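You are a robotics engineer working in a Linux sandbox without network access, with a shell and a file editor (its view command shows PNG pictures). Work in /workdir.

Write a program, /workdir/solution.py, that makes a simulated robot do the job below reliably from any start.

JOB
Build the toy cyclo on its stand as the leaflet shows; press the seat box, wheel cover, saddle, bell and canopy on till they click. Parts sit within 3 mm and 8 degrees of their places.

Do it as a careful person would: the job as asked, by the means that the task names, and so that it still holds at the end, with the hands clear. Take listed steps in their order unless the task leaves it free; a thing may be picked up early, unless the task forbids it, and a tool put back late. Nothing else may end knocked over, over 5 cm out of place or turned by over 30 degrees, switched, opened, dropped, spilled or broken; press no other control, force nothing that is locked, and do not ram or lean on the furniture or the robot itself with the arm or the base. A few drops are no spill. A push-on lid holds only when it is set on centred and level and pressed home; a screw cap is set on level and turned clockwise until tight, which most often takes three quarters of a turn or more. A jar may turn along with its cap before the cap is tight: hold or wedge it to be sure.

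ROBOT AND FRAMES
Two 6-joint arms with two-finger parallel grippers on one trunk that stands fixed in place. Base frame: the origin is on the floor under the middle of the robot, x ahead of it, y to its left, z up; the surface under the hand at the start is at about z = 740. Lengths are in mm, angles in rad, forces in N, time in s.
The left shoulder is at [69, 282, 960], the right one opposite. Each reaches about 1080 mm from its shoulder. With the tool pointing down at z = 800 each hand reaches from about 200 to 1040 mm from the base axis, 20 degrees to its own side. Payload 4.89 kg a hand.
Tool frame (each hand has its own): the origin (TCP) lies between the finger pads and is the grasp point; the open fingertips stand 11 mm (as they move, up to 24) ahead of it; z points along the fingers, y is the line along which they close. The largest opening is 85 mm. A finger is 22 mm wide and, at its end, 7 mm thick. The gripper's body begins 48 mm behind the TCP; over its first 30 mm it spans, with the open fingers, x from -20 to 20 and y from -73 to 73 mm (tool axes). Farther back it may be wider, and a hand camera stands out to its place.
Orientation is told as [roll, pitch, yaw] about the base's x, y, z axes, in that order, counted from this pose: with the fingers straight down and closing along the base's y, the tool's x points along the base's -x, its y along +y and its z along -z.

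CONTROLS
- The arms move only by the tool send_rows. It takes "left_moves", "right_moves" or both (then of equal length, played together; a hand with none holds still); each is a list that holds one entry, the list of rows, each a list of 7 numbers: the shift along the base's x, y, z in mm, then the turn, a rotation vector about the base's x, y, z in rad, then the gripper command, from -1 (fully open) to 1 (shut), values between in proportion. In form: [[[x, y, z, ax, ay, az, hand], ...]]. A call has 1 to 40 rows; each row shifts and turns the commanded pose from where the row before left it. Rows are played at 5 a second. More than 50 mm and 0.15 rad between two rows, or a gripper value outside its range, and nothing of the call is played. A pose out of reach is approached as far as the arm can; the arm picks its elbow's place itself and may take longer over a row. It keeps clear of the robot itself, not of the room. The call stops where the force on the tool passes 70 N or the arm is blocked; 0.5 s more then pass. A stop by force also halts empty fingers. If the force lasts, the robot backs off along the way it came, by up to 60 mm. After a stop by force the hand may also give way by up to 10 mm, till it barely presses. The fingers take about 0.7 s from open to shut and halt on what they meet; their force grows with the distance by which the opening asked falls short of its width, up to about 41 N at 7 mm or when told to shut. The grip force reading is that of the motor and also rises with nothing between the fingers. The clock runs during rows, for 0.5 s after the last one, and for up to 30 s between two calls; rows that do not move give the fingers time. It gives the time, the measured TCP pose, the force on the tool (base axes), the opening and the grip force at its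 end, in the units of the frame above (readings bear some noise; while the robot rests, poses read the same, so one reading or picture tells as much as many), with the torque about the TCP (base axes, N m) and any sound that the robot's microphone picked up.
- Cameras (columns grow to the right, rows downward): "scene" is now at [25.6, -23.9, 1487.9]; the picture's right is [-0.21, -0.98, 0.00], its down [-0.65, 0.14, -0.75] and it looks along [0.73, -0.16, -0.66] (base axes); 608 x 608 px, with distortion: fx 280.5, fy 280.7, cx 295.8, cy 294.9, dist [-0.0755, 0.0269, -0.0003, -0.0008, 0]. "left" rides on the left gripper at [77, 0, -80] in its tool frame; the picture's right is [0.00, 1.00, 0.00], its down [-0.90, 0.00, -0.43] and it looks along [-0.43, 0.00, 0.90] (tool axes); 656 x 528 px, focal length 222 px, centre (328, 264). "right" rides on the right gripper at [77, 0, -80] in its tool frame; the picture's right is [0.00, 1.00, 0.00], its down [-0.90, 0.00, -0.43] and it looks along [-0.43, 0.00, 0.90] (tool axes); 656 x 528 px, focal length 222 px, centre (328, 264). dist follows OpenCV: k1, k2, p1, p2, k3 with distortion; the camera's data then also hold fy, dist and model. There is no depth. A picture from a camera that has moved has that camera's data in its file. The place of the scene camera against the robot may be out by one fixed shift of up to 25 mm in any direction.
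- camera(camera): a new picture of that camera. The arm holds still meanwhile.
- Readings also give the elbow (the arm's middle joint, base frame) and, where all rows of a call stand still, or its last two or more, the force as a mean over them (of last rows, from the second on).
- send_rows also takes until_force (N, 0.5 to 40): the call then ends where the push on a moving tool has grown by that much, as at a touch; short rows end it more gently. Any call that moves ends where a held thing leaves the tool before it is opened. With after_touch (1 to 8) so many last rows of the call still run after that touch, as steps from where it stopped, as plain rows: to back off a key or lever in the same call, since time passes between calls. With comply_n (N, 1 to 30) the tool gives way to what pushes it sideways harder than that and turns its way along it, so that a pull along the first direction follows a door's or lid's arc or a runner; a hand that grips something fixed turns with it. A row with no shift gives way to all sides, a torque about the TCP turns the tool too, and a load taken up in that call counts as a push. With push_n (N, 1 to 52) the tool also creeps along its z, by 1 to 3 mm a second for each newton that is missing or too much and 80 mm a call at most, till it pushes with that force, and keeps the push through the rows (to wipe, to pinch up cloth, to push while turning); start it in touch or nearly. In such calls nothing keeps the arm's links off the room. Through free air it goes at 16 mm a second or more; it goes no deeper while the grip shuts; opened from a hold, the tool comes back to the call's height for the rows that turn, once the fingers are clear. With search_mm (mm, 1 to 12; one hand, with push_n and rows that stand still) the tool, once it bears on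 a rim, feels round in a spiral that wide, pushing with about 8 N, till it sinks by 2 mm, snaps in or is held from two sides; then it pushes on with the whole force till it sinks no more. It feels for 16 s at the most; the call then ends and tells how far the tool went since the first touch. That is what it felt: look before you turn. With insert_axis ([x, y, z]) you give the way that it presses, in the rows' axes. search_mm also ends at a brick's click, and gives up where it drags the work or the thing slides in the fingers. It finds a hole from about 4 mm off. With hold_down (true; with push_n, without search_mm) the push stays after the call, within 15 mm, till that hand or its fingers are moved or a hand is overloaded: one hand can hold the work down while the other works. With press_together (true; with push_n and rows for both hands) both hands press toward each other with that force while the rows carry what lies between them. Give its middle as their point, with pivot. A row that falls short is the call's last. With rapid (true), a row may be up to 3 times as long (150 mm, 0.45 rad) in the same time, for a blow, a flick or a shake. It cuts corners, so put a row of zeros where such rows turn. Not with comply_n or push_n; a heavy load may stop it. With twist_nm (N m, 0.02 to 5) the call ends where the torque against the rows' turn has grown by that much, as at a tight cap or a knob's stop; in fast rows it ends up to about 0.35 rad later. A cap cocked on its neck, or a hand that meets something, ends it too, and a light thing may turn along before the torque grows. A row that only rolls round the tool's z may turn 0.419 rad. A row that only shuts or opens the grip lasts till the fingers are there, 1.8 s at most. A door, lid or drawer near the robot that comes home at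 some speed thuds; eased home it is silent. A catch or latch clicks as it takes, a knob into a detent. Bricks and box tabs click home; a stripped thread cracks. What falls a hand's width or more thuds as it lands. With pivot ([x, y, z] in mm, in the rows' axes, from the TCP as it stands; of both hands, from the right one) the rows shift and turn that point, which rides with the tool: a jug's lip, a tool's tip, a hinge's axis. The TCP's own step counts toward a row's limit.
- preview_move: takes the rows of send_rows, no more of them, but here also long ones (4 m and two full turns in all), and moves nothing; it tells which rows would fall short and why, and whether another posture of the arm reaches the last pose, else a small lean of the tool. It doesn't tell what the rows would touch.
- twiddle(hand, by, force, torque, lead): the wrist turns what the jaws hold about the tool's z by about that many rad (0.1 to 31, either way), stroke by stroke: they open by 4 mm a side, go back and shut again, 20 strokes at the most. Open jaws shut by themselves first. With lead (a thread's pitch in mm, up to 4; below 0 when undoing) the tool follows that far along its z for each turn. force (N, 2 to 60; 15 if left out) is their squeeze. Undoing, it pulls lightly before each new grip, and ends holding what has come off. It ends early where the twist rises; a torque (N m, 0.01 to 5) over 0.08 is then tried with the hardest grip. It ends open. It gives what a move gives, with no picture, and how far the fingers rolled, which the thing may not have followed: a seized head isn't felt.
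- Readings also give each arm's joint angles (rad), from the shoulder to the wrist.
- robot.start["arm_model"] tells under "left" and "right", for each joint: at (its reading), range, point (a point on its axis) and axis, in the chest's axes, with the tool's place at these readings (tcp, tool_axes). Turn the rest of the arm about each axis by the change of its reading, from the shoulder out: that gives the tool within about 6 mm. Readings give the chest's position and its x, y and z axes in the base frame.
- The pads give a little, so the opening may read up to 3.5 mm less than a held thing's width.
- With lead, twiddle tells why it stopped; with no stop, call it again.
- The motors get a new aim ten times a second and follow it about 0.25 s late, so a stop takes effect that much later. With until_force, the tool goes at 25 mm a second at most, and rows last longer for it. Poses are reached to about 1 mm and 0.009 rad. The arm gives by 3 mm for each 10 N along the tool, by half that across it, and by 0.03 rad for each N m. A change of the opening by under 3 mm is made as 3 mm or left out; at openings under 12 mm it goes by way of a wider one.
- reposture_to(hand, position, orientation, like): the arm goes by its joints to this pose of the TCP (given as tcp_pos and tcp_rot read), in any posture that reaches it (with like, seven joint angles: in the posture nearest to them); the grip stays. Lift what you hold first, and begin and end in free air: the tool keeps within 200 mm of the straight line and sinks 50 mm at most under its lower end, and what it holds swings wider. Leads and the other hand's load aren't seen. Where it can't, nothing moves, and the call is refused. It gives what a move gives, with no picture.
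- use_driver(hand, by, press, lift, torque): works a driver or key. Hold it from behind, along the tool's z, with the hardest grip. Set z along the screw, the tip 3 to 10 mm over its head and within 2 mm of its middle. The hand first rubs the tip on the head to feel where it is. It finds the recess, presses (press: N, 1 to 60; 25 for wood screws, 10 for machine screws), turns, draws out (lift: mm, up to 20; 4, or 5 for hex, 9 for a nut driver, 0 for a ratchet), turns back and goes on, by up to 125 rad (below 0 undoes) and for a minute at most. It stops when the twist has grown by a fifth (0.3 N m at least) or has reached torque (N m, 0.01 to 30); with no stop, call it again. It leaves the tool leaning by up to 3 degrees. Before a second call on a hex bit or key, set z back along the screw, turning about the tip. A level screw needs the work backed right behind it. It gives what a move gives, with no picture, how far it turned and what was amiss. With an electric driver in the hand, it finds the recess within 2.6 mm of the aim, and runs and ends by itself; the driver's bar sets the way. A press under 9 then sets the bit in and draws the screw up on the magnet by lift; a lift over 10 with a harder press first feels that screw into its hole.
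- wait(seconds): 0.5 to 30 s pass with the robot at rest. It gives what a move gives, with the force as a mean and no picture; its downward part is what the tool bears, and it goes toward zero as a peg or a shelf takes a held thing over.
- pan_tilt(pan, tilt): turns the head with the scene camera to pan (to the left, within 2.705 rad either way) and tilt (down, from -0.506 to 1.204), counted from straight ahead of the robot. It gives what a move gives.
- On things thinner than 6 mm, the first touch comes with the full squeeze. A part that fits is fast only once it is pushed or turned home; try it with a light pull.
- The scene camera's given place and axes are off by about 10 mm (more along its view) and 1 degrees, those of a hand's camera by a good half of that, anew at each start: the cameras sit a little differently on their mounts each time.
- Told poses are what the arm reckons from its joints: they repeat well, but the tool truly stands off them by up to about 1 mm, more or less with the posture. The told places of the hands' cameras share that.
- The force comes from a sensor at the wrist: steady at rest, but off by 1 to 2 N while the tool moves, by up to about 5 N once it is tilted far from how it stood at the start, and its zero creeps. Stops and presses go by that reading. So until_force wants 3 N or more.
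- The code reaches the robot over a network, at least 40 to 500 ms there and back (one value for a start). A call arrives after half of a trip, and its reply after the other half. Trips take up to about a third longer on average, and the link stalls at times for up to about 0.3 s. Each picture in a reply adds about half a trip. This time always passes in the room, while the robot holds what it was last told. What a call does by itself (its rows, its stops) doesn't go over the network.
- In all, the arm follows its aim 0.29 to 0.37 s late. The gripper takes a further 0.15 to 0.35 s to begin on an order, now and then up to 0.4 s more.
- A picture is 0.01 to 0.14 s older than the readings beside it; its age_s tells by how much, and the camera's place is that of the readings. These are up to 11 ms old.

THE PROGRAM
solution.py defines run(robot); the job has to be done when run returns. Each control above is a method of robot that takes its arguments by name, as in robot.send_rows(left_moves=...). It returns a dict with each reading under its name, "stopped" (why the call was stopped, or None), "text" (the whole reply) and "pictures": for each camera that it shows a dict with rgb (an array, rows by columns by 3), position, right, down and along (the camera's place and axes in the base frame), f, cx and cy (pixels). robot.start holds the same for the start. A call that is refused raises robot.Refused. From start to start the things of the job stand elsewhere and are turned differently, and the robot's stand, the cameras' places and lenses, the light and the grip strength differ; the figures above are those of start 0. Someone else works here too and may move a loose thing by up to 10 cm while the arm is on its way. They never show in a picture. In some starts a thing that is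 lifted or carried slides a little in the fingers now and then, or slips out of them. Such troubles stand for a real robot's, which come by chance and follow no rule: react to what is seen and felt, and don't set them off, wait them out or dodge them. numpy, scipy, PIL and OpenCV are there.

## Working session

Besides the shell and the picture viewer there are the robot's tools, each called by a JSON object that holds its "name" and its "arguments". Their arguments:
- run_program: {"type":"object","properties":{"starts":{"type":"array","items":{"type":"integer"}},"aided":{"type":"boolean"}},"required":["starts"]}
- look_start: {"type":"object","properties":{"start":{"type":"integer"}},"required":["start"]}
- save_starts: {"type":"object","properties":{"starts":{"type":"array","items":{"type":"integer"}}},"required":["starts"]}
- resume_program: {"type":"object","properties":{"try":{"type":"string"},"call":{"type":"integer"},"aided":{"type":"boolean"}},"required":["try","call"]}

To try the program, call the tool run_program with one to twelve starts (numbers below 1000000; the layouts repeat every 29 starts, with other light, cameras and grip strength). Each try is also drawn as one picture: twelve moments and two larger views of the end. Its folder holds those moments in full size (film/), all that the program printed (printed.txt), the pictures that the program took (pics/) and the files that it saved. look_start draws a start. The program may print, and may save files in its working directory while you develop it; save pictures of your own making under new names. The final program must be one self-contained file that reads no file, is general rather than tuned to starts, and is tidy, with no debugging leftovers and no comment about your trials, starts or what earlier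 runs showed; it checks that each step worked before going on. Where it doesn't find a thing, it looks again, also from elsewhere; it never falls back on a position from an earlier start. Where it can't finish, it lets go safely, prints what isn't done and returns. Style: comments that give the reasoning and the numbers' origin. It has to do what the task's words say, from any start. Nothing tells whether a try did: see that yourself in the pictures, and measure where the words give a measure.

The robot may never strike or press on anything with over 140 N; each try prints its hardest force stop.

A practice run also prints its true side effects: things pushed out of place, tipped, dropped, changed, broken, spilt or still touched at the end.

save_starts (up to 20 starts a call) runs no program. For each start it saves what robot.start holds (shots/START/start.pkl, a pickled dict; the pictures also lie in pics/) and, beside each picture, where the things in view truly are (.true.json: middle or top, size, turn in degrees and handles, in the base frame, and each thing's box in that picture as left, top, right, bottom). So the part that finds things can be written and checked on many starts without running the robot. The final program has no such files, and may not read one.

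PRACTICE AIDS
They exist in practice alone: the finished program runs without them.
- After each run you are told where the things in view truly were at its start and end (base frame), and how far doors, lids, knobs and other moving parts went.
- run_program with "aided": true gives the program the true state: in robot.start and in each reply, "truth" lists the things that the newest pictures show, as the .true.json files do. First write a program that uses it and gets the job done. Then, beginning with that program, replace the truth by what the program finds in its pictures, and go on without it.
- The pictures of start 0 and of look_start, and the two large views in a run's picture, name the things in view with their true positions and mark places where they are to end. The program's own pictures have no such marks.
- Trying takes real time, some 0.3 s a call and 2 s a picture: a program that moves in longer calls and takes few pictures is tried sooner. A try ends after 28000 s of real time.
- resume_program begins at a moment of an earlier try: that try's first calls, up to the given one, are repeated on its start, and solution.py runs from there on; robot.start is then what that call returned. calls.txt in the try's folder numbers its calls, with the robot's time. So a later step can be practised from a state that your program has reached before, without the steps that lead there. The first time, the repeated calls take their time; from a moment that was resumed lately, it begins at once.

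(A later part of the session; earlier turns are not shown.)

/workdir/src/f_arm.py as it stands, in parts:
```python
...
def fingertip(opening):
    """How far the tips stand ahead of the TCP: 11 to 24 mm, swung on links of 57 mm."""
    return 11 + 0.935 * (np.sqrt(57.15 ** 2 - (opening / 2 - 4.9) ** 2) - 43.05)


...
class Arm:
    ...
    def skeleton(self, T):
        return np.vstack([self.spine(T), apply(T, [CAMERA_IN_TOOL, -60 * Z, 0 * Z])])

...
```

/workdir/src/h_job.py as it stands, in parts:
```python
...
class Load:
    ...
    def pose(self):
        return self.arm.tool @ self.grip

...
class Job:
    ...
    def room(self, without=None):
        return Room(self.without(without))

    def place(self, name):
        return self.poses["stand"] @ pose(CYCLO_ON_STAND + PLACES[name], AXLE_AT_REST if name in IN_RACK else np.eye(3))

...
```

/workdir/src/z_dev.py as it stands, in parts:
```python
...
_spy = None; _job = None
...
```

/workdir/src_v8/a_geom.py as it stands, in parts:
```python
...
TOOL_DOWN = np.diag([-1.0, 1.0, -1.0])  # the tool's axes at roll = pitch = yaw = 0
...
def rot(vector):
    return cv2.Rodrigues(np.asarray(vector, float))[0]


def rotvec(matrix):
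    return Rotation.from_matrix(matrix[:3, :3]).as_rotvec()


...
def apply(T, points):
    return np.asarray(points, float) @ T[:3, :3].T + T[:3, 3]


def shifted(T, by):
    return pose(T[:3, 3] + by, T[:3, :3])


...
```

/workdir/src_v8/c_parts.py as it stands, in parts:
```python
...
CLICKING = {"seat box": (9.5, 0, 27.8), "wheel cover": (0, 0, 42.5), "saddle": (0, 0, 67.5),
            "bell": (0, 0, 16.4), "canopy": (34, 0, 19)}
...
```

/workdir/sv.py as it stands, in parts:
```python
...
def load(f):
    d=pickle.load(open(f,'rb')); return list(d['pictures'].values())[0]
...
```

```bash
cd /workdir; cat src/g_plan.py; ls runs/044_start115; cat src/z_dev.py
```

```text
# ----------------------------------------------------------------------------
# Planning grasps and ways
# ----------------------------------------------------------------------------

def across_disc(y, diameter, bites):
    """Pinches on a disc's rim, for when it has fallen on its side."""
    return [((0, y, 0), rot(k * 30 * DEG * Y) @ X, diameter, bites, 2) for k in range(6)]


# Per part, the pairs of faces that the pads can take: a point between them, the closing axis,
# the width, how far the fingertips may reach past that point (best first), and a cost.
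PINCHES = {
    "frame": [((55, 0, 8), Y, 21.8, (4, 0), 0), ((20, 0, 8), Y, 53.8, (4, 0), 1), ((105, 0, 8), Y, 21.8, (4,), 4),
              ((77.5, 0, 8), Z, 15.9, (8, 2), 4), ((2, 0, 8), Z, 15.9, (-8,), 4)],
    "single wheel": [((0, 0, 0), Y, 9.3, (-16, -23, -28), 0)] + across_disc(0, 79.8, (4, 1)),
    "pedal crank": [((0, 0, 0), Y, 36, (-3, -5.5, -7.5), 0)] + across_disc(15, 27.8, (3,)) + across_disc(-15, 27.8, (3,)),
    "front wheel pair": [pinch for y in (50, -50)
                         for pinch in [((0, y, 0), Y, 9.3, (-16, -23, -28), 0)] + across_disc(y, 79.8, (4,))],
    "seat box": [((0, 0, 14), Y, 53.6, (4, -2, -7), 0), ((0, 0, 14), X, 67.6, (4, -2, -7), 0.2)],
    "wheel cover": [((0, 0, 22), Y, 46.8, (8, 0, -8), 0), ((0, 0, 21.2), Z, 42.5, (4, -4), 3)]
                   + [((x, 0, 13), Y, 46.8, (8,), 2) for x in (28, -28)],
    "footrest": [((0, 0, 8), Y, 53.6, (4, 0), 0), ((-14, 0, 26), Y, 53.6, (11, 5), 1.5), ((0, 0, 8), X, 31.8, (4,), 2)]
                + [((-17.4, y, 29), unit(np.array((0.93, 0, 0.37))), 5.8, (6, 2), 3) for y in (0, 17, -17)],
    "saddle": [((-2.2, 0, 62), X, 43.2, (9, 4, 1), 0), ((0, 0, 7), X, 37.8, (4, 1), 0.3),
               ((0, 0, 7), Y, 19.8, (4, 1), 0.3), ((0, 0, 33), X, 10, (5,), 2), ((0, 0, 33), Y, 10, (5,), 2)],
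    "seat pad": [((0, 0, 8.5), axis, 49.6, (4.5, 0, -5), 0) for axis in (Y, X)],
    "handlebar": [((0, 0, 74), X, 19.8, (12, 4), 0)] + [((0, 0, z), axis, 19.8, (8, 4, 0), cost)
                                                      for axis in (X, Y) for z, cost in ((45, 1), (20, 2))],
    "bell": [((0, 0, 7), rot(k * 30 * DEG * Z) @ Y, 17.9, (4.5, 2, 0), 0) for k in range(6)],
    "backrest": [((0, 0, 65), Y, 53.8, (12, 4, 0, -4), 0), ((0, 0, 73), X, 13.8, (6,), 0.5),
                 ((0, 0, 40), Y, 53.8, (4, 0, -4), 1), ((-2.5, 0, 44), X, 18.7, (4, -10), 2)],
    "canopy": [((30, 0, 9.5), Y, 53.8, (6, 2, -4), 0), ((0, 0, 9.5), Y, 53.8, (6, 2, -4), 2),
               ((-28, 0, 9.5), Y, 53.8, (6, 2, -4), 4), ((34, 0, 9.5), Z, 19, (4, -10), 3)],
}
STEEPEST_TILT = 62 * DEG  # beyond this the wrist meets the table
STEEPEST_LEAN = 35 * DEG  # of the closing axis out of the level
FINAL_TILT_WEIGHT = 3  # seen aslant, a held part's lean is unsure by degrees, and then it binds on its pegs
TALLEST = 90.0  # of the loose parts
LOOK_BACK = 70.0  # from this far a part lies in the middle of the hand's picture
SLIDE = 24.0  # a part that slides farther than this in the fingers leaves them
PLAY = (10, 7, 5, 3.5, 2.5)  # by how much each open finger may stand off the part, best first


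class Grasp(NamedTuple):
    tool: np.ndarray  # in the part's axes
    width: float
    cost: float
    rough: bool = False  # then the part may turn as the fingers shut


class Stop(NamedTuple):
    """An arm with a grasp at one pose of the part."""
    part: np.ndarray
    opening: float
    out: np.ndarray  # the way that the open hand comes and goes
    cost: float


class Hop(NamedTuple):
    """One carry of a part: to its place (final), or to the table for another grasp."""
    arm: Arm
    grasp: Grasp
    start: Stop
    end: Stop
    final: bool
    cost: float


@functools.cache
def grasps(name):
    """Each pinch from all round; set off sideways, a tilted pad gets deeper with its corner."""
    found = []
    for point, axis, width, bites, cost in PINCHES[name]:
        for angle, (rank, bite), aside in itertools.product(np.arange(48) * 7.5 * DEG, enumerate(bites), (0, 6, -6)):
            ahead = rot(angle * axis) @ (-Z if abs(axis[2]) < 0.01 else Y)
            for y in (axis, -axis):
                axes = np.c_[np.cross(y, ahead), y, ahead]
                tool = pose(point + axes @ (aside, 0, bite - fingertip(width)), axes)
                found.append(Grasp(tool, width, cost + 0.4 * rank + 0.1 * abs(aside)))
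    return found


def rough_grasps(name, T):
    """Pinches from about above on whatever sticks out of a part that lies askew or hemmed in."""
    shape, found = SHAPES[name], []
    for yaw, lean in itertools.product(np.arange(24) * 15 * DEG, (0 * X, 0.5 * Y, -0.5 * Y, 0.35 * X, -0.35 * X)):
        axes = T[:3, :3].T @ rot(yaw * Z) @ rot(lean) @ TOOL_DOWN
        points, weight_at = shape.points @ axes, shape.weight_at @ axes
        for x in np.arange(points[:, 0].min() - 4, points[:, 0].max() + 5, 5):
            band = points[abs(points[:, 0] - x) < 11]
            for bite in (6, 9, 13, 20, 30) if len(band) else ():
                tip = band[:, 2].min() + bite
                taken = band[band[:, 2] < tip]
                low, high = taken[:, 1].min(), taken[:, 1].max()
                # Both pads have to bear well within their rims and face to face, or they squeeze the part out.
                inner = taken[(abs(taken[:, 0] - x) < 8.5) & (taken[:, 2] < tip - 2.5)]
                a, b = inner[inner[:, 1] < low + 0.6], inner[inner[:, 1] > high - 0.6]
                if len(a) and len(b) and 5 < (width := high - low) < FULL_OPENING - 8:
                    if (slant := norm((a.mean(0) - b.mean(0))[::2]) / width) < 0.5:
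                        tool = pose(axes @ (x, (low + high) / 2, tip - fingertip(width)), axes)
                        found.append(Grasp(tool, width, 4 * slant + 12 / bite + abs(x - weight_at[0]) / 15, True))
    return found


def way_out(tool):
    """The most upward direction in which open fingers slide off what lies between them."""
    return unit(Z - tool[2, 1] * tool[:3, 1])


def tilt_cost(tools, widths):
    """A tool that points straight down is best; endless if it tilts too far or a fingertip meets the table."""
    x, y, z, height = np.moveaxis(tools[..., 2, :], -1, 0)
    lowest = height + fingertip(widths) * z - 11 * np.abs(x) - (widths / 2 + 7) * np.abs(y)
    tilt = np.arccos(np.clip(-z, -1, 1))
    usable = (tilt < STEEPEST_TILT) & (np.abs(y) < np.sin(STEEPEST_LEAN)) & (lowest > TABLE_Z + 1.8)
    return np.where(usable, (tilt / (35 * DEG)) ** 2 + tilt / (60 * DEG), np.inf)


def leaning(name, rest):
    """Poses on an edge from which a part falls onto the side that it lies on at rest."""
    shape, poses = SHAPES[name], []
    for axis in [axis for axis in np.vstack([rest[:3, :3].T, -rest[:3, :3].T]) if abs(axis[2]) < 0.1]:
        tilted = [turned(rest, k * DEG * axis, apply(rest, shape.middle)) for k in range(90)]
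        tilted = [shifted(T, (TABLE_Z - apply(T, shape.corners)[:, 2].min()) * Z) for T in tilted]
        balanced = np.argmax(np.diff([apply(T, shape.weight_at)[2] for T in tilted[10:]]) < 0) + 10
        poses += [tilted[int(share * balanced)] for share in (0.6, 0.94)]
    return poses


class Room:
    """What the arms have to keep clear of: the table, the things on it, and the wall behind."""

    def __init__(self, poses):
        self.points = np.asfortranarray(np.vstack([apply(T, SHAPES[name].points) for name, T in poses.items()]))
        self.tree, self.stops = cKDTree(self.points), {}
        self.wall = apply(poses["leaflet"], SHAPES["leaflet"].corners)[:, 0].max() + 30  # it stands before the wall

    def clearance(self, solids, T):
        """From the things and the wall, and from the table."""
        corners = apply(T, np.vstack([s.corners for s in solids]))
        near = within(self.points, corners.min(0) - 30, corners.max(0) + 30)
        return min(clearance(solids, T, near), self.wall - corners[:, 0].max()), corners[:, 2].min() - TABLE_Z

    def has_room_for(self, arm, T, spare=8):
        spine = arm.spine(T)
        return (spine is not None and self.tree.query(spine, distance_upper_bound=100)[0].min() > LINK_RADIUS + 8
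                and spine[:, 2].min() > TABLE_Z + LINK_RADIUS + spare and spine[:, 0].max() < self.wall - LINK_RADIUS)

    def rise(self, name, part):
        """How far above this pose a part is clear of everything, even if it slides in the fingers."""
        clear = (up for up in range(16, 110, 3) if min(self.clearance(SHAPES[name].solids, shifted(part, up * Z))) > 11)
        return next(clear, 110) + SLIDE - 11

    def sidestep(self, load):
        """The level shift after which a held part has a free way up; it may have fallen under something."""
        bodies = (SHAPES[load.name].solids, load.pose), (hand_solids(round(load.arm.opening)), load.arm.tool)

        def free(by):
            return min(self.clearance(solids, shifted(T, by + 2 * Z))[0] for solids, T in bodies)

        least = min(free(0), 2) - 0.5
        steps = [length * rot(k * 30 * DEG * Z) @ X for length in (6, 12, 20, 30, 45) for k in range(12)]
        for by in [0 * X] + steps if least > -1.5 else ():  # else it sits on its pegs
            if all(free(k / 5 * by) > least for k in range(6)) and all(free(by + up * Z) > 1.5 for up in range(4, 110, 5)):
                return by
        return 0 * X

    def stop(self, arm, name, grasp, part):
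        """How and at what cost an arm can take or leave a part there; None if it can't."""
        tool = part @ grasp.tool
        across = max(-arm.outside * tool[1, 3], 0)  # into the other arm's half, where that one waits
        if across > 330 or arm.joints(tool) is None or across and not arm.passes(tool, arm.parked_twin, 40):
            return None
        shut, own = hand_solids(round(grasp.width)), apply(part, SHAPES[name].points)
        things, table = self.clearance(shut, tool)
        # A closer look may tilt the hand by 5 degrees more, which takes the wrist 22 mm nearer the table.
        if min(things, table) < 1.2 or clearance(shut, tool, own) < -0.6 or not self.has_room_for(arm, tool, 26):
            return None
        # From above if that will do; else, as under the handlebar's bar, along the fingers.
        for out in [way_out(tool)] + [-tool[:3, 2]] * int(tool[2, 2] > -0.95):
            options = []
            for play in PLAY if arm.joints(shifted(tool, LOOK_BACK * out)) is not None else ():
                opening = min(grasp.width + 2 * play, FULL_OPENING)
                hand, free = hand_solids(round(opening)), min(things + 2, play + 1)
                for up in (0, 12, 25, 45, 70, 110):
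                    T = shifted(tool, up * out)
                    free = min(free, self.clearance(hand, T)[0], clearance(hand, T, own, play) + 1)
                    if free < 1.2:
                        break
                else:
                    options.append((free, opening))
                    if free >= min(things + 2, play):
                        break
            if options:
                free, opening = max(options)
                return Stop(part, opening, out, 5 / free + across / 400)
        return None

    def best_hop(self, arms, name, start, ends, worst=np.inf, final=False, tried=(), rough=False):
        """The cheapest carry from start to one of the ends, trying the least tilted grasps first."""
        options = rough_grasps(name, start) if rough else grasps(name)
        if not ends or not options:
            return None
        tools, widths, costs, _ = map(np.array, zip(*options))
        for grasp in tried:  # lest a carry be repeated in vain, those within 25 degrees of it cost more
            costs += 0.7 * ((tools[:, :3, :3] * grasp.tool[:3, :3]).sum((1, 2)) > 2.8)
        costs = (tilt_cost(start @ tools, widths) + costs
                 + (FINAL_TILT_WEIGHT if final else 1) * np.array([tilt_cost(end @ tools, widths) for end in ends]))
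        best = None
        for e, g in zip(*np.unravel_index(costs.argsort(None), costs.shape)):
            if costs[e, g] + 0.9 >= worst:  # each stop adds at least 0.45 for its clearance
                break
            for arm in arms:
                stops = []
                for part in (start, ends[e]):
                    # A part's turned likenesses share their stops.
                    key = arm.side, options[g].width, (np.round(np.r_[part @ tools[g], part[2:]], 3) + 0).tobytes()
                    if key not in self.stops and all(stops):
                        self.stops[key] = self.stop(arm, name, options[g], part)
                    stops.append(self.stops.get(key) and self.stops[key]._replace(part=part))
                if all(stops) and (cost := costs[e, g] + stops[0].cost + stops[1].cost) < worst:
                    best, worst = Hop(arm, options[g], *stops, final, cost), cost
        return best

    def way(self, arm, goal, other, load=None):
        """Poses up, across and down to a goal, as low as is safe; None if there is no way.

        load is a held shape with its pose in the tool's axes.
        """
        hand, start = hand_solids(round(arm.opening)), arm.tool
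        beside = cKDTree(other.skeleton(other.tool))

        def clear(T, margin):
            free = self.clearance(hand, T) + (self.clearance(load[0].solids, T @ load[1]) if load else ())
            return min(free) >= margin and self.has_room_for(arm, T) and arm.passes(T, beside)

        def raised(T, height):
            """Above T, drawn in toward the shoulder if the arm is too short for that."""
            inward = unit((arm.base - T[:3, 3]) * (1, 1, 0))
            above = [shifted(T, (height - T[2, 3]) * Z + pull * inward) for pull in range(0, 161, 20)]
            return next((U for U in above if arm.joints(U, slack=0.03) is not None), None)

        # The empty hand passes above all that someone may have moved; a load stays low, lest it fall far.
        lowest = max(start[2, 3], goal[2, 3], 0 if load else TABLE_Z + TALLEST + 40)
        margin = SLIDE + 6 if load else 22
        wedged = not clear(start, 0.5)  # then straight up is the way out in any case
        for height in np.arange(lowest, TABLE_Z + 420, 20):
            a, b = raised(start, height), raised(goal, height)
            if a is None or b is None:
                continue
            across, up, down = arm.swing(a, b), line(start, a, 30), line(b, goal, 30)
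            if all(clear(T, margin) for T in [a] + across) and all(clear(T, 0.5) for T in ([] if wedged else up) + down):
                return up + across + down
        return None
calls.txt
film
film.png
look004.pkl
look006.pkl
look008.pkl
look010.pkl
look012.pkl
look014.pkl
look016.pkl
look018.pkl
look021.pkl
look023.pkl
look026.pkl
look028.pkl
look031.pkl
look035.pkl
look037.pkl
look039.pkl
look042.pkl
look045.pkl
look050.pkl
look053.pkl
look058.pkl
look061.pkl
look064.pkl
look068.pkl
look071.pkl
look076.pkl
look079.pkl
look082.pkl
look087.pkl
look090.pkl
look095.pkl
look098.pkl
look101.pkl
look106.pkl
look109.pkl
look114.pkl
look118.pkl
look121.pkl
look127.pkl
look130.pkl
look135.pkl
look138.pkl
look144.pkl
look162.pkl
look165.pkl
look171.pkl
look174.pkl
look179.pkl
look208.pkl
look211.pkl
look216.pkl
look219.pkl
look224.pkl
look227.pkl
look230.pkl
look236.pkl
look243.pkl
look246.pkl
look251.pkl
look254.pkl
look259.pkl
look269.pkl
look272.pkl
look278.pkl
look281.pkl
look283.pkl
look288.pkl
look291.pkl
look294.pkl
look298.pkl
look301.pkl
look306.pkl
look309.pkl
look312.pkl
look318.pkl
look321.pkl
look326.pkl
look336.pkl
look339.pkl
look344.pkl
look347.pkl
look352.pkl
look356.pkl
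look359.pkl
look364.pkl
look367.pkl
look376.pkl
look380.pkl
look382.pkl
pics
printed.txt
solution.py
state028.pkl
state031.pkl
state039.pkl
state058.pkl
state076.pkl
state095.pkl
state114.pkl
state144.pkl
state153.pkl
state179.pkl
state188.pkl
state204.pkl
state224.pkl
state240.pkl
state259.pkl
state266.pkl
state288.pkl
state306.pkl
state326.pkl
state333.pkl
state352.pkl
state376.pkl
track.txt


# ---- dev hooks (not part of the final program) ----
import pickle, time, traceback
np.set_printoptions(precision=2, suppress=True, linewidth=170)
import warnings; warnings.filterwarnings('ignore', 'Gimbal')
def _show(T): return f"{np.round(T[:3,3],1)} {np.round(Rotation.from_matrix(T[:3,:3]).as_euler('xyz',degrees=True),1)}"
class _Spy:
    def __init__(s, robot): s.r, s.start, s.n, s.truth, s.last, s.Refused, s.t, s.aim = robot, robot.start, globals().get('CALL0', 0), {}, None, robot.Refused, 0, {}
    def __getattr__(s, k):
        def call(**a):
            d = getattr(s.r, k)(**a); s.n += 1
            for t in d.get('truth', []): s.truth[t['name']] = t
            if 'heard' in d: print('   HEARD', s.n, d['heard'], a.get('push_n', ''))
            if k == 'send_rows':
                side = 'left' if 'left_moves' in a else 'right'; rows = np.array(a[side + '_moves'][0]); p = np.array(d[side + '_tcp_pos'])
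                with open('track.txt', 'a') as f: print(s.n, side, int(bool(d['stopped'])), int('push_n' in a), *rows[:, :3].sum(0).round(3), *p, *d[side + '_contact_force'], d[side + '_grip_width'], file=f)
            if k == 'camera': s.last = d['pictures'][a['camera']]
            else:
                s.t = d['time_s']
                if d['stopped'] and ('until_force' not in a or 'as was asked' not in d['stopped']): print('   STOP', s.n, d['stopped'][:100], _job.load and _show(_job.load.pose))
            return d
        return call
_spy = None; _job = None
def _wrap(cls, k, after):
    f = getattr(cls, k)
    def g(self, *a, **kw):
        t = time.time(); r = f(self, *a, **kw); after(self, a, r, time.time() - t); return r
    setattr(cls, k, g)
def _looked(arm, a, view, t):
    view.n = _spy.n
    pickle.dump(dict(side=arm.side, tool=arm.tool, opening=arm.opening, mount=arm.mount, poses=dict(_job.poses), built=list(_job.placed), truth=dict(_spy.truth),
                     held=_job.load and (_job.load.name, _job.load.grip), pic={k: v for k, v in _spy.last.items() if k != 'rgb'}), open(f'look{_spy.n:03d}.pkl', 'wb'))
_wrap(Arm, 'look', _looked)
def _planned(j, a, h, t):
    tl = lambda s: round(np.degrees(np.arccos(min(1, -(s.part @ h.grasp.tool)[2, 2]))))
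    print(f"[{_spy.n}] {a[0]}: {h.arm.side} {'ROUGH ' * h.grasp.rough}{'FINAL' if h.final else 'via '+_show(h.end.part)} w={h.grasp.width} open {h.start.opening:.0f}/{h.end.opening:.0f} tilt {tl(h.start)}/{tl(h.end)} cost {h.cost:.1f} at {h.start.part[:2,3].round()} ({t:.1f}s)")
_wrap(Job, 'plan', _planned)
_sight = Job.sight; _fits = []
def _s(j, *a):
    r = _sight(j, *a); _fits.append(r); return r
Job.sight = _s
_measure = Job.measure_grip
def _m(j):
    _fits.clear(); l = j.load; g0, s0 = l.grip, l.settled; r = _measure(j); m = SHAPES[l.name].middle; p = j.place(l.name)[:3, 3]
    d = apply(l.grip, m) - apply(g0, m); a = rotvec(l.grip @ inv(g0)) / DEG
    if s0 is not l.settled or norm(d) > 1.5 or norm(a) > 1.5 or _fits[0][2].share < 0.45:
        print(f"   [{_spy.n}] {'SLID' if s0 is not l.settled else 'grip'} {d} {a} shift {apply(r, p) - p} sup", ' '.join(f"{f[2].share:.2f}/{f[2].evidence:.0f}" for f in _fits), f"of {_fits[0][2].borders:.0f}")
    return r
Job.measure_grip = _m
_check = Job.check_seat
def _c(j, view, name):
    _fits.clear(); place = j.poses[name]
    try: _check(j, view, name)
    finally:
        T, shift, s = max(_fits, key=lambda f: f[2].evidence); off = inv(shift @ place) @ T; d, a = offset(name, T, shift @ place)
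        if d > 1.5 or a > 2.5 * DEG or s.share < 0.45 or name == 'canopy': print(f"   [{view.n}] seat {name} {apply(off, SHAPES[name].middle) - SHAPES[name].middle} {rotvec(off) / DEG} sup {s.share:.2f}/{s.borders:.0f}")
Job.check_seat = _c
_lmove = Load.move
def _lm(l, T, **o):
    r = _lmove(l, T, **o)
    if r and o.get('until_force') != 3: print(f"   [{_spy.n}] touch {o['until_force']} N at {(l.pose - T)[:3, 3]}")
    return r
Load.move = _lm
_wrap(Job, 'calibrate', lambda j, a, r, t: len(a[1]) > 1 and print('   mounts', [_show(x.mount) for x in j.arms], 'stand', _show(j.poses['stand'])))
_find = find
def find(c, name, known, rests, tumbled=False, expected=()):
    t = time.time(); r = _find(c, name, known, rests, tumbled, expected)
    moved = r and len(expected) == 1 and offset(name, r.pose, expected[0])
    if not r or (name != 'stand' and (not r.plausible or r.support.share < 0.45 or (_job.table is not None and (len(c) > 1 or moved[0] > 2 or moved[1] > 0.05)))):
        print(f"   [{_spy.n}] find {name} ({len(c)} views, {len(rests)}{'t' * tumbled}, {time.time() - t:.0f}s)", r and f"area {r.paint_share:.2f} edges {r.support.share:.2f}/{r.support.borders:.0f} {_show(r.pose)} mid {apply(r.pose, SHAPES[name].middle).round()}",
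              {k: v for k, v in _spy.truth.get({'frame': 'cyclo frame'}.get(name, name), {}).items() if k in ('centre', 'tilt', 'yaw')})
    return r
_advance = Job.advance
_KEYS = ('poses', 'table', 'placed', 'clicked', 'sagging', 'lost', 'presses', 'suspects')
def _adv(j, name):
    if not j.load: pickle.dump(dict({k: getattr(j, k) for k in _KEYS}, arms=[(a.mount, a.grip) for a in j.arms], n=_spy.n), open(f'state{_spy.n:03d}.pkl', 'wb'))
    if globals().get('UNTIL') and UNTIL not in j.undone(): raise SystemError('until')
    return _advance(j, name)
Job.advance = _adv
_init = Job.__init__
def _new(self, robot):
    global _job
    _job = self; _init(self, robot)
    if st := globals().get('RESUME'):
        for k in _KEYS:
            if k in st: setattr(self, k, st[k])
        self.clicked = [n for n in PLACES if n in self.clicked]
        for a, (m, g) in zip(self.arms, st['arms']): a.mount, a.grip = m, g
        self.take_stock = lambda: None
Job.__init__ = _new
_wrap(Room, 'sidestep', lambda r, a, by, t: by.any() and print(f'   [{_spy.n}] SIDESTEP {by} ({t:.1f}s)'))
_follow = Arm.follow
def _f(arm, poses, **o):
    l = _job.load
    if l and l.arm is arm and _chaos and l.name in _chaos and l.hop.final and len(poses) > 8 and gap(poses[0], poses[-1])[0] > 60:
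        left = np.array([norm((T - poses[-1])[:2, 3]) for T in poses]); k = max(1, np.argmax(left <= _chaos.pop(l.name)))
        _follow(arm, poses[:k]); print(f'   [{_spy.n}] CHAOS drop {l.name} {left[k]:.0f} mm before its place, at', apply(l.pose, SHAPES[l.name].middle).round())
        arm.set_opening(l.hop.grasp.width + 12); arm.send(np.zeros((3, 6))); arm.set_opening(0)
        raise Trouble('chaos')
    return _follow(arm, poses, **o)
Arm.follow = _f
_chaos = {}
_run = run
def run(robot):
    global _spy
    _spy = _Spy(robot); t = time.time()
    if n := globals().get('CHAOS'):
        g = np.random.default_rng(int(robot.start['pictures']['scene']['rgb'].sum()) if 'scene' in robot.start.get('pictures', {}) else 0)
        _chaos.update(n if type(n) is dict else {list(PLACES)[k]: g.uniform(5, 130) for k in g.choice(len(PLACES), n, replace=False)}); print('chaos', _chaos)
    try: _run(_spy)
    except SystemError: pass
    except Exception: traceback.print_exc(file=__import__('sys').stdout)
    out = []
    for n in PLACES:
        if (q := _spy.truth.get({'frame': 'cyclo frame'}.get(n, n))) and 'stand' in _job.poses:
            e = np.array(q['centre']) - apply(_job.place(n), SHAPES[n].middle)
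            if norm(e) > 1.6 or q['tilt'] > 2 and n not in IN_RACK: out.append(f"{n} {e.round(1)} tilt {q['tilt']}")
    print(f'calls {_spy.n} sim {_spy.t:.0f}s real {time.time() - t:.0f}s off:', out)
```

```bash
cd /workdir; awk '$1>=176 && $1<=200' runs/044_start115/track.txt; grep -n "18[0-9]\|19[0-9]" runs/044_start115/printed.txt | head -20; ls runs/044_start115/film; python3 -c "
import pickle, numpy as np
s=pickle.load(open('runs/044_start115/state179.pkl','rb'))
for k,v in s['poses'].items(): print(k, v[:3,3].round(1))
print(s['placed'], s['clicked'])
"
```

```text
176 right 0 0 -0.15 -0.174 -12.884 619.2 -162.8 836.9 0.1 0.9 1.0 46.7
177 right 0 0 0.0 0.0 0.0 619.1 -162.8 836.9 0.3 0.8 0.2 66.9
178 right 0 0 -0.037 -0.0 70.0 619.0 -163.0 906.6 0.0 0.8 -0.1 66.9
180 right 0 0 -219.0 -327.0 153.4 400.3 -489.4 1059.9 0.8 1.2 -0.4 66.9
181 left 0 0 0.0 0.0 0.0 400.3 490.0 1060.2 0.7 -1.0 -0.3 0.0
182 left 0 0 219.786 -438.544 -183.595 619.4 51.4 876.7 0.3 -0.1 -0.1 0.0
183 left 0 0 0.686 0.056 -13.095 620.5 51.8 863.3 1.0 -0.7 0.4 0.0
184 left 1 0 -0.414 -0.344 -15.695 620.8 51.7 854.7 0.1 -0.7 1.5 0.0
185 left 0 1 0.0 0.0 0.0 621.1 52.4 854.0 -4.0 4.0 24.2 0.0
186 right 0 0 0.0 0.0 0.0 399.6 -489.7 1060.6 0.2 1.2 0.2 0.0
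187 right 1 0 220.587 326.15 -169.397 619.8 -162.7 1009.7 -1.5 1.3 0.9 0.0
188 left 0 0 0.0 0.0 60.0 621.5 52.8 911.3 0.8 -1.0 0.1 0.0
189 right 0 0 -219.8 -327.3 50.3 401.0 -491.2 1058.3 0.0 1.1 0.4 0.0
190 left 0 0 0.0 0.0 0.0 621.5 53.0 911.2 0.8 -0.7 0.0 0.0
191 left 0 0 -1.414 -1.544 -34.595 620.0 51.0 876.6 0.2 -0.6 1.3 0.0
192 left 0 0 0.086 0.456 -12.995 620.3 52.2 863.8 0.8 -0.5 -0.2 0.0
193 left 1 0 -0.214 -0.744 -16.195 620.3 50.9 854.7 0.0 -0.3 0.8 0.0
194 left 0 1 0.0 0.0 0.0 620.4 51.0 854.5 -5.4 3.3 24.7 0.0
195 right 0 0 0.0 0.0 0.0 400.7 -491.0 1058.6 0.3 1.1 0.1 0.0
196 right 0 0 219.487 327.45 -167.397 620.4 -163.4 890.5 0.2 1.2 0.8 0.0
197 right 0 0 -0.213 -0.15 -12.297 620.0 -163.6 878.7 0.4 1.1 0.3 0.0
198 right 1 0 0.187 0.05 -16.497 620.0 -163.7 867.5 -0.1 1.3 1.2 0.0
199 right 0 1 0.0 0.0 0.0 620.4 -163.7 867.2 -0.5 0.9 8.0 0.0
200 right 0 1 0.0 0.0 0.0 620.5 -163.6 867.2 -1.2 0.7 10.7 0.0
3:   [31] find frame (1 views, 1, 0s) area 0.92 edges 0.67/501 [642.8 188.9 740. ] [ 0.   0.  -3.9] mid [719. 184. 753.] {'centre': [723.0, 186.0, 753.0], 'yaw': -4.0, 'tilt': 0}
5:   [39] find frame (3 views, 1, 1s) area 0.92 edges 0.75/1213 [655.4 196.  740.1] [ 0.   0.  -4.1] mid [732. 191. 753.] {'centre': [732.0, 191.0, 753.0], 'yaw': -4.0, 'tilt': 0}
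6:[39] frame: left FINAL w=21.8 open 42/42 tilt 0/0 cost 1.5 at [655. 196.] (0.1s)
20:   STOP 187 stopped in row 18 (left hand): the force on the tool passed its limit at 70 N (the readings are from None
00_0s.png
01_26s.png
02_86s.png
03_121s.png
04_179s.png
05_228s.png
06_319s.png
07_395s.png
08_552s.png
09_682s.png
10_905s.png
11_978s.png
stand [620.1  71.5 739.8]
leaflet [906. -34. 739.]
rack [660.  324.6 739.9]
single wheel [ 620.2 -163.5  794.2]
pedal crank [620.2 -73.5 794.3]
front wheel pair [620.1  31.5 794.3]
wheel cover [ 620.2 -163.5  799.7]
seat pad [ 691.5 -498.7  739.9]
canopy [790.5 -14.4 739.8]
handlebar [ 627.6 -394.2  739.8]
backrest [ 824.6 -301.8  739.8]
seat box [620.1  29.5 799.8]
saddle [ 447.1 -294.4  752.7]
footrest [ 748.7 -209.5  739.9]
bell [ 565.4 -243.8  740. ]
frame [620.1  31.5 783.8]
['frame', 'front wheel pair', 'pedal crank', 'single wheel', 'seat box', 'wheel cover'] ['seat box']
```

```bash
cd /workdir; cat runs/044_start115/printed.txt | cut -c1-700 | sed -n 15,30p; awk '$1>=200 && $1<=206' runs/044_start115/track.txt; sed -n 183,202p runs/044_start115/calls.txt
```

```text
   [133] touch 6 N at [-0.26  0.27  6.34]
   [138] grip [ 0.31  0.06 -0.28] [-0.02 -0.03 -0.04] shift [0.76 0.5  0.37] sup 0.44/-12 0.46/-9 0.45/-10 0.45/-9 0.21/-49 0.04/-27 of 129
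   [140] touch 4 N at [ 0.17 -0.    6.35]
   HEARD 152 snap 22
[153] wheel cover: right FINAL w=46.8 open 67/67 tilt 0/0 cost 1.0 at [ 588. -578.] (0.1s)
   STOP 187 stopped in row 18 (left hand): the force on the tool passed its limit at 70 N (the readings are from None
wheel cover: stopped in row 18 (left hand): the force on the tool passed its limit at 70 N (the readings are from after the stop); the commanded pose is now the measured one
   HEARD 202 snap 22
[204] footrest: right FINAL w=53.6 open 74/74 tilt 0/0 cost 1.5 at [ 749. -209.] (0.2s)
[224] saddle: right via [ 455.  -122.8  740. ] [ 0.  0. 90.] w=43.2 open 63/63 tilt 38/53 cost 6.9 at [ 447. -294.] (0.4s)
   [236] SLID [-1.08 -0.23  0.09] [ 0.3  -1.7   0.14] shift [ 0.81 -0.11  0.1 ] sup 0.64/10 0.71/20 0.71/23 0.71/23 0.28/-30 0.33/-23 of 96
[240] saddle: right FINAL w=43.2 open 63/63 tilt 0/0 cost 0.9 at [ 455. -123.] (0.2s)
   HEARD 265 snap 12
[266] seat pad: right FINAL w=49.6 open 70/64 tilt 0/0 cost 1.3 at [ 692. -499.] (0.3s)
[288] handlebar: right FINAL w=19.8 open 40/40 tilt 0/0 cost 2.0 at [ 628. -394.] (0.3s)
[306] bell: right FINAL w=17.9 open 38/38 tilt 0/0 cost 1.7 at [ 565. -244.] (1.4s)
200 right 0 1 0.0 0.0 0.0 620.5 -163.6 867.2 -1.2 0.7 10.7 0.0
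201 right 0 1 0.0 0.0 0.0 620.8 -163.5 867.2 -2.3 -0.2 15.0 0.0
202 right 0 1 0.0 0.0 0.0 620.4 -163.6 866.0 -4.3 -0.8 19.6 0.0
203 right 0 0 0.0 0.0 60.0 621.0 -163.0 916.1 0.2 0.8 -0.2 0.0
204 left 0 0 0.0 0.0 60.0 620.3 51.1 903.4 0.5 -0.7 -0.7 0.0
205 left 0 0 -220.3 438.9 156.6 399.9 489.8 1059.9 1.0 -0.2 0.4 0.0
206 right 0 0 0.0 0.0 0.0 620.3 -163.6 916.9 0.6 0.8 -0.3 73.7
183 459.4 s send_rows
184 462.1 s send_rows
185 463.9 s send_rows
186 466.1 s send_rows
187 470.5 s send_rows
188 472.7 s send_rows
189 476.9 s send_rows
190 478.3 s send_rows
191 480.1 s send_rows
192 481.3 s send_rows
193 483.9 s send_rows
194 485.7 s send_rows
195 487.2 s send_rows
196 492.4 s send_rows
197 493.5 s send_rows
198 496.6 s send_rows
199 498.4 s send_rows
200 500.1 s send_rows
201 501.9 s send_rows
202 503.7 s send_rows
```

```bash
cd /workdir; cat res.py; cat mk.sh; cat ex.py
```

```text
# res.py <run prefix> <call>: dev build that resumes from that run's saved state
import sys,glob,pickle,base64
src=''.join(open(f).read() for f in sorted(glob.glob('src/[a-z]_*.py')))
run=glob.glob(f'runs/{sys.argv[1]}*')[0]; st=pickle.load(open(f'{run}/state{int(sys.argv[2]):03d}.pkl','rb'))
src+=f"\nimport base64\nRESUME=pickle.loads(base64.b64decode({base64.b64encode(pickle.dumps(st))!r})); CALL0={st['n']}\n"
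if len(sys.argv)>3: src+=open(sys.argv[3]).read()
open('solution.py','w').write(src); print(run,st.get('built') or st.get('placed'))
#!/bin/sh
cd /workdir; if [ "$1" = final ]; then cat src/[a-y]_*.py > solution.py; else cat src/[a-z]_*.py > solution.py; fi; python3 -c "import ast;ast.parse(open('solution.py').read())"; wc -l solution.py
RESUME['clicked'] = ['seat box','wheel cover','saddle','bell','canopy']; RESUME['suspects'] = ['wheel cover','bell','saddle','canopy']
_build = Job.build
def _say(j, what): print(what, _spy.n, [(n, _spy.truth[n]['centre'], _spy.truth[n]['tilt']) for n in ('cyclo frame', 'wheel cover', 'seat box', 'backrest', 'canopy')])
def _b(j):
    _build(j); _say(j, 'built')
    tips = j.poses["stand"] @ pose(CYCLO_ON_STAND + PLACES["single wheel"] + 20 * Z); arm = j.arms[1]
    tool = min([tips @ pose(fingertip(46.8) * Z, rot(yaw * Z) @ TOOL_DOWN) for yaw in (0, np.pi)], key=lambda T: gap(T, arm.tool)[1])
    j.park(j.arms[0]); arm.set_opening(64); j.travel(arm, shifted(tool, 70 * Z)); arm.move(tool, step=8); arm.set_opening(44)
    post = apply(j.poses['stand'], CYCLO_ON_STAND * Z); ax = j.poses['stand'][:3, 1]
    up = turned(tool, -3.8 * DEG * ax, post); arm.move(up, step=2)
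    side = turned(up, 1.3 * DEG * Z, post); arm.move(side, step=2); arm.move(turned(side, 0.6 * DEG * ax, post), step=1)
    j.back_out(arm, 64, Z); arm.look(); _say(j, 'lifted')
    j.doubtful = True; _build(j); _say(j, 'again')
Job.build = _b
```

```bash
cd /workdir; cat > ex.py <<'EOF'
def _b(j):
    L, R = j.arms
    L.grip = R.grip = 1.0
    tool = pose((620.2, -163.5, 891), TOOL_DOWN)
    axes = [j.poses["stand"][:3, :3] @ rot(yaw * Z) @ TOOL_DOWN for yaw in (np.pi / 2, -np.pi / 2)]
    tool = pose(apply(j.place('wheel cover'), CLICKING['wheel cover']) + fingertip(0) * Z, min(axes, key=lambda a: a[0, 0]))
    way = j.room().way(R, shifted(tool, 25 * Z), L, None)
    print(len(way))
    for k, T in enumerate(way): print(k + 1, T[:3, 3].round(), cKDTree(L.skeleton(L.tool)).query(R.skeleton(T))[0].min().round())
    rows = [[*map(float, np.r_[B[:3, 3] - A[:3, 3], rotvec(B[:3, :3] @ A[:3, :3].T)]), 1.0] for A, B in itertools.pairwise([R.tool] + way)]
    print(_spy.r.start['text'])
    d = _spy.r.send_rows(right_moves=[rows]); print(d['text'])
    d = _spy.r.wait(seconds=1); print(d['text'])
Job.build = _b
Job.withdraw = lambda j: None
EOF
python3 res.py 044_start115 179 ex.py
```

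```text
runs/044_start115 ['frame', 'front wheel pair', 'pedal crank', 'single wheel', 'seat box', 'wheel cover']
```

{"name": "resume_program", "arguments": {"try": "044_start115", "call": 186, "aided": true}}

```text
start 115: the program ran to its end; ended at 473 s after 2 calls; force stops 0; side effects: cyc box is still touched; picture: runs/045_start115/film.png
truly, at the start (base frame, mm): cyclo frame middle [666.0, 153.0, 753.0], turned -2.0 degrees; front wheel pair middle [765.0, 324.0, 786.0], turned -90.0 degrees; pedal crank middle [575.0, 326.0, 786.0], turned -90.0 degrees; single wheel middle [660.0, 326.0, 786.0], turned -90.0 degrees; footrest middle [752.0, -210.0, 760.0], turned 163.0 degrees; handlebar middle [628.0, -394.0, 784.0], turned -95.0 degrees; seat pad middle [691.0, -499.0, 748.0], turned -88.0 degrees; backrest middle [827.0, -300.0, 784.0], turned -154.0 degrees; seat box middle [456.0, -95.0, 759.0], turned 65.0 degrees; wheel cover middle [588.0, -578.0, 761.0], turned -147.0 degrees; saddle middle [446.0, -260.0, 753.0], turned -175.0 degrees; bell middle [565.0, -243.0, 748.0], turned -64.0 degrees; canopy middle [790.0, -14.0, 749.0], turned 123.0 degrees
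truly, at the end (base frame, mm): cyclo frame middle [620.0, -45.0, 797.0], turned -90.0 degrees; front wheel pair middle [621.0, 32.0, 795.0], turned -90.0 degrees; pedal crank middle [620.0, -73.0, 795.0], turned -90.0 degrees; single wheel middle [620.0, -163.0, 795.0], turned -90.0 degrees; footrest middle [752.0, -210.0, 760.0], turned 163.0 degrees; handlebar middle [628.0, -394.0, 784.0], turned -95.0 degrees; seat pad middle [691.0, -499.0, 748.0], turned -88.0 degrees; backrest middle [827.0, -300.0, 784.0], turned -154.0 degrees; seat box middle [620.0, 30.0, 819.0], turned -90.0 degrees; wheel cover middle [619.0, -163.0, 823.0], turned 90.0 degrees; saddle middle [446.0, -260.0, 753.0], turned -175.0 degrees; bell middle [565.0, -243.0, 748.0], turned -64.0 degrees; canopy middle [790.0, -14.0, 749.0], turned 123.0 degrees; leaflet middle [1011.0, -36.0, 873.0], turned -89.0 degrees
dth: 0.0
left_finger_force: 28.8
left_joint angles: [0.377, 0.579, 0.0, 1.588, 2.171, 1.569, 0.377]
left_elbow: [274.2, 328.0, 1316.0]
right_tcp_pos: [399.5, -489.7, 1060.4]
right_tcp_rot: [0.002, 0.002, -0.002]
right_contact_force: [0.2, 1.2, 0.2]
right_mean force: [0.32, 0.98, 0.13]
right_ft_torque: [-0.18, 0.02, 0.0]
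right_grip_width: 0.0
right_finger_force: 29.2
right_joint angles: [-0.599, -0.407, 0.0, 2.1, 1.689, 1.571, -0.597]
right_elbow: [-75.1, -319.0, 1350.2]
right joints allow a turn about the tool's z of: [3.665, -2.443]
chest position: [-0.5, 0.2, 960.0]
chest axes: [[1.0, 0.0, 0.0006], [0.0, 1.0, -0.0001], [-0.0006, 0.0001, 1.0]]
head pan, tilt: [-0.131, 0.902]
time_s: 471.1
left_tcp_pos: [621.3, 52.9, 851.6]
left_tcp_rot: [0.003, -0.001, 0.0]
left_contact_force: [-4.6, 4.4, 24.9]
left_still pressing with: 25
left_ft_torque: [0.2, 0.29, -0.02]
left_grip_width: 0.0
left_finger_force: 25.6
left_joint angles: [0.379, 0.583, 0.0, 1.587, 2.169, 1.576, 0.38]
left_elbow: [275.0, 327.0, 1315.0]
right_tcp_pos: [620.3, -163.3, 890.9]
right_tcp_rot: [0.002, 0.002, -0.002]
right_contact_force: [-0.2, 0.6, 0.4]
right_ft_torque: [-0.09, -0.03, 0.0]
right_grip_width: 0.0
right_finger_force: 28.7
right_joint angles: [0.209, 0.422, 0.0, 1.73, 2.15, 1.567, 0.211]
right_elbow: [229.0, -377.0, 1348.1]
right joints allow a turn about the tool's z of: [2.793, -3.142]
chest position: [-0.7, 0.1, 960.0]
chest axes: [[1.0, 0.0, 0.0007], [0.0, 1.0, -0.0001], [-0.0007, 0.0001, 1.0]]
head pan, tilt: [-0.131, 0.902]
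time_s: 473.0
left_tcp_pos: [621.3, 52.9, 851.6]
left_tcp_rot: [0.003, -0.001, 0.0]
left_contact_force: [-4.0, 4.2, 25.1]
left_mean force: [-3.94, 4.59, 24.94]
left_still pressing with: 25
left_ft_torque: [0.25, 0.28, -0.03]
left_grip_width: 0.0
left_finger_force: 26.2
left_joint angles: [0.379, 0.583, 0.0, 1.587, 2.171, 1.576, 0.38]
left_elbow: [275.0, 327.0, 1315.0]
right_tcp_pos: [620.1, -163.3, 891.0]
right_tcp_rot: [0.002, 0.002, -0.002]
right_contact_force: [0.2, 0.9, 0.1]
right_mean force: [0.06, 0.86, 0.31]
right_ft_torque: [-0.16, 0.02, 0.01]
right_grip_width: 0.0
right_finger_force: 28.6
right_joint angles: [0.209, 0.422, 0.0, 1.73, 2.15, 1.567, 0.211]
right_elbow: [229.0, -377.0, 1348.1]
chest position: [-0.6, 0.1, 960.0]
chest axes: [[1.0, 0.0, 0.0006], [0.0, 1.0, -0.0001], [-0.0006, 0.0001, 1.0]]
head pan, tilt: [-0.131, 0.902]
Not done: wheel cover, footrest, saddle, seat pad, handlebar, bell, backrest, canopy.
calls 179 sim 0s real 9s off: []
```

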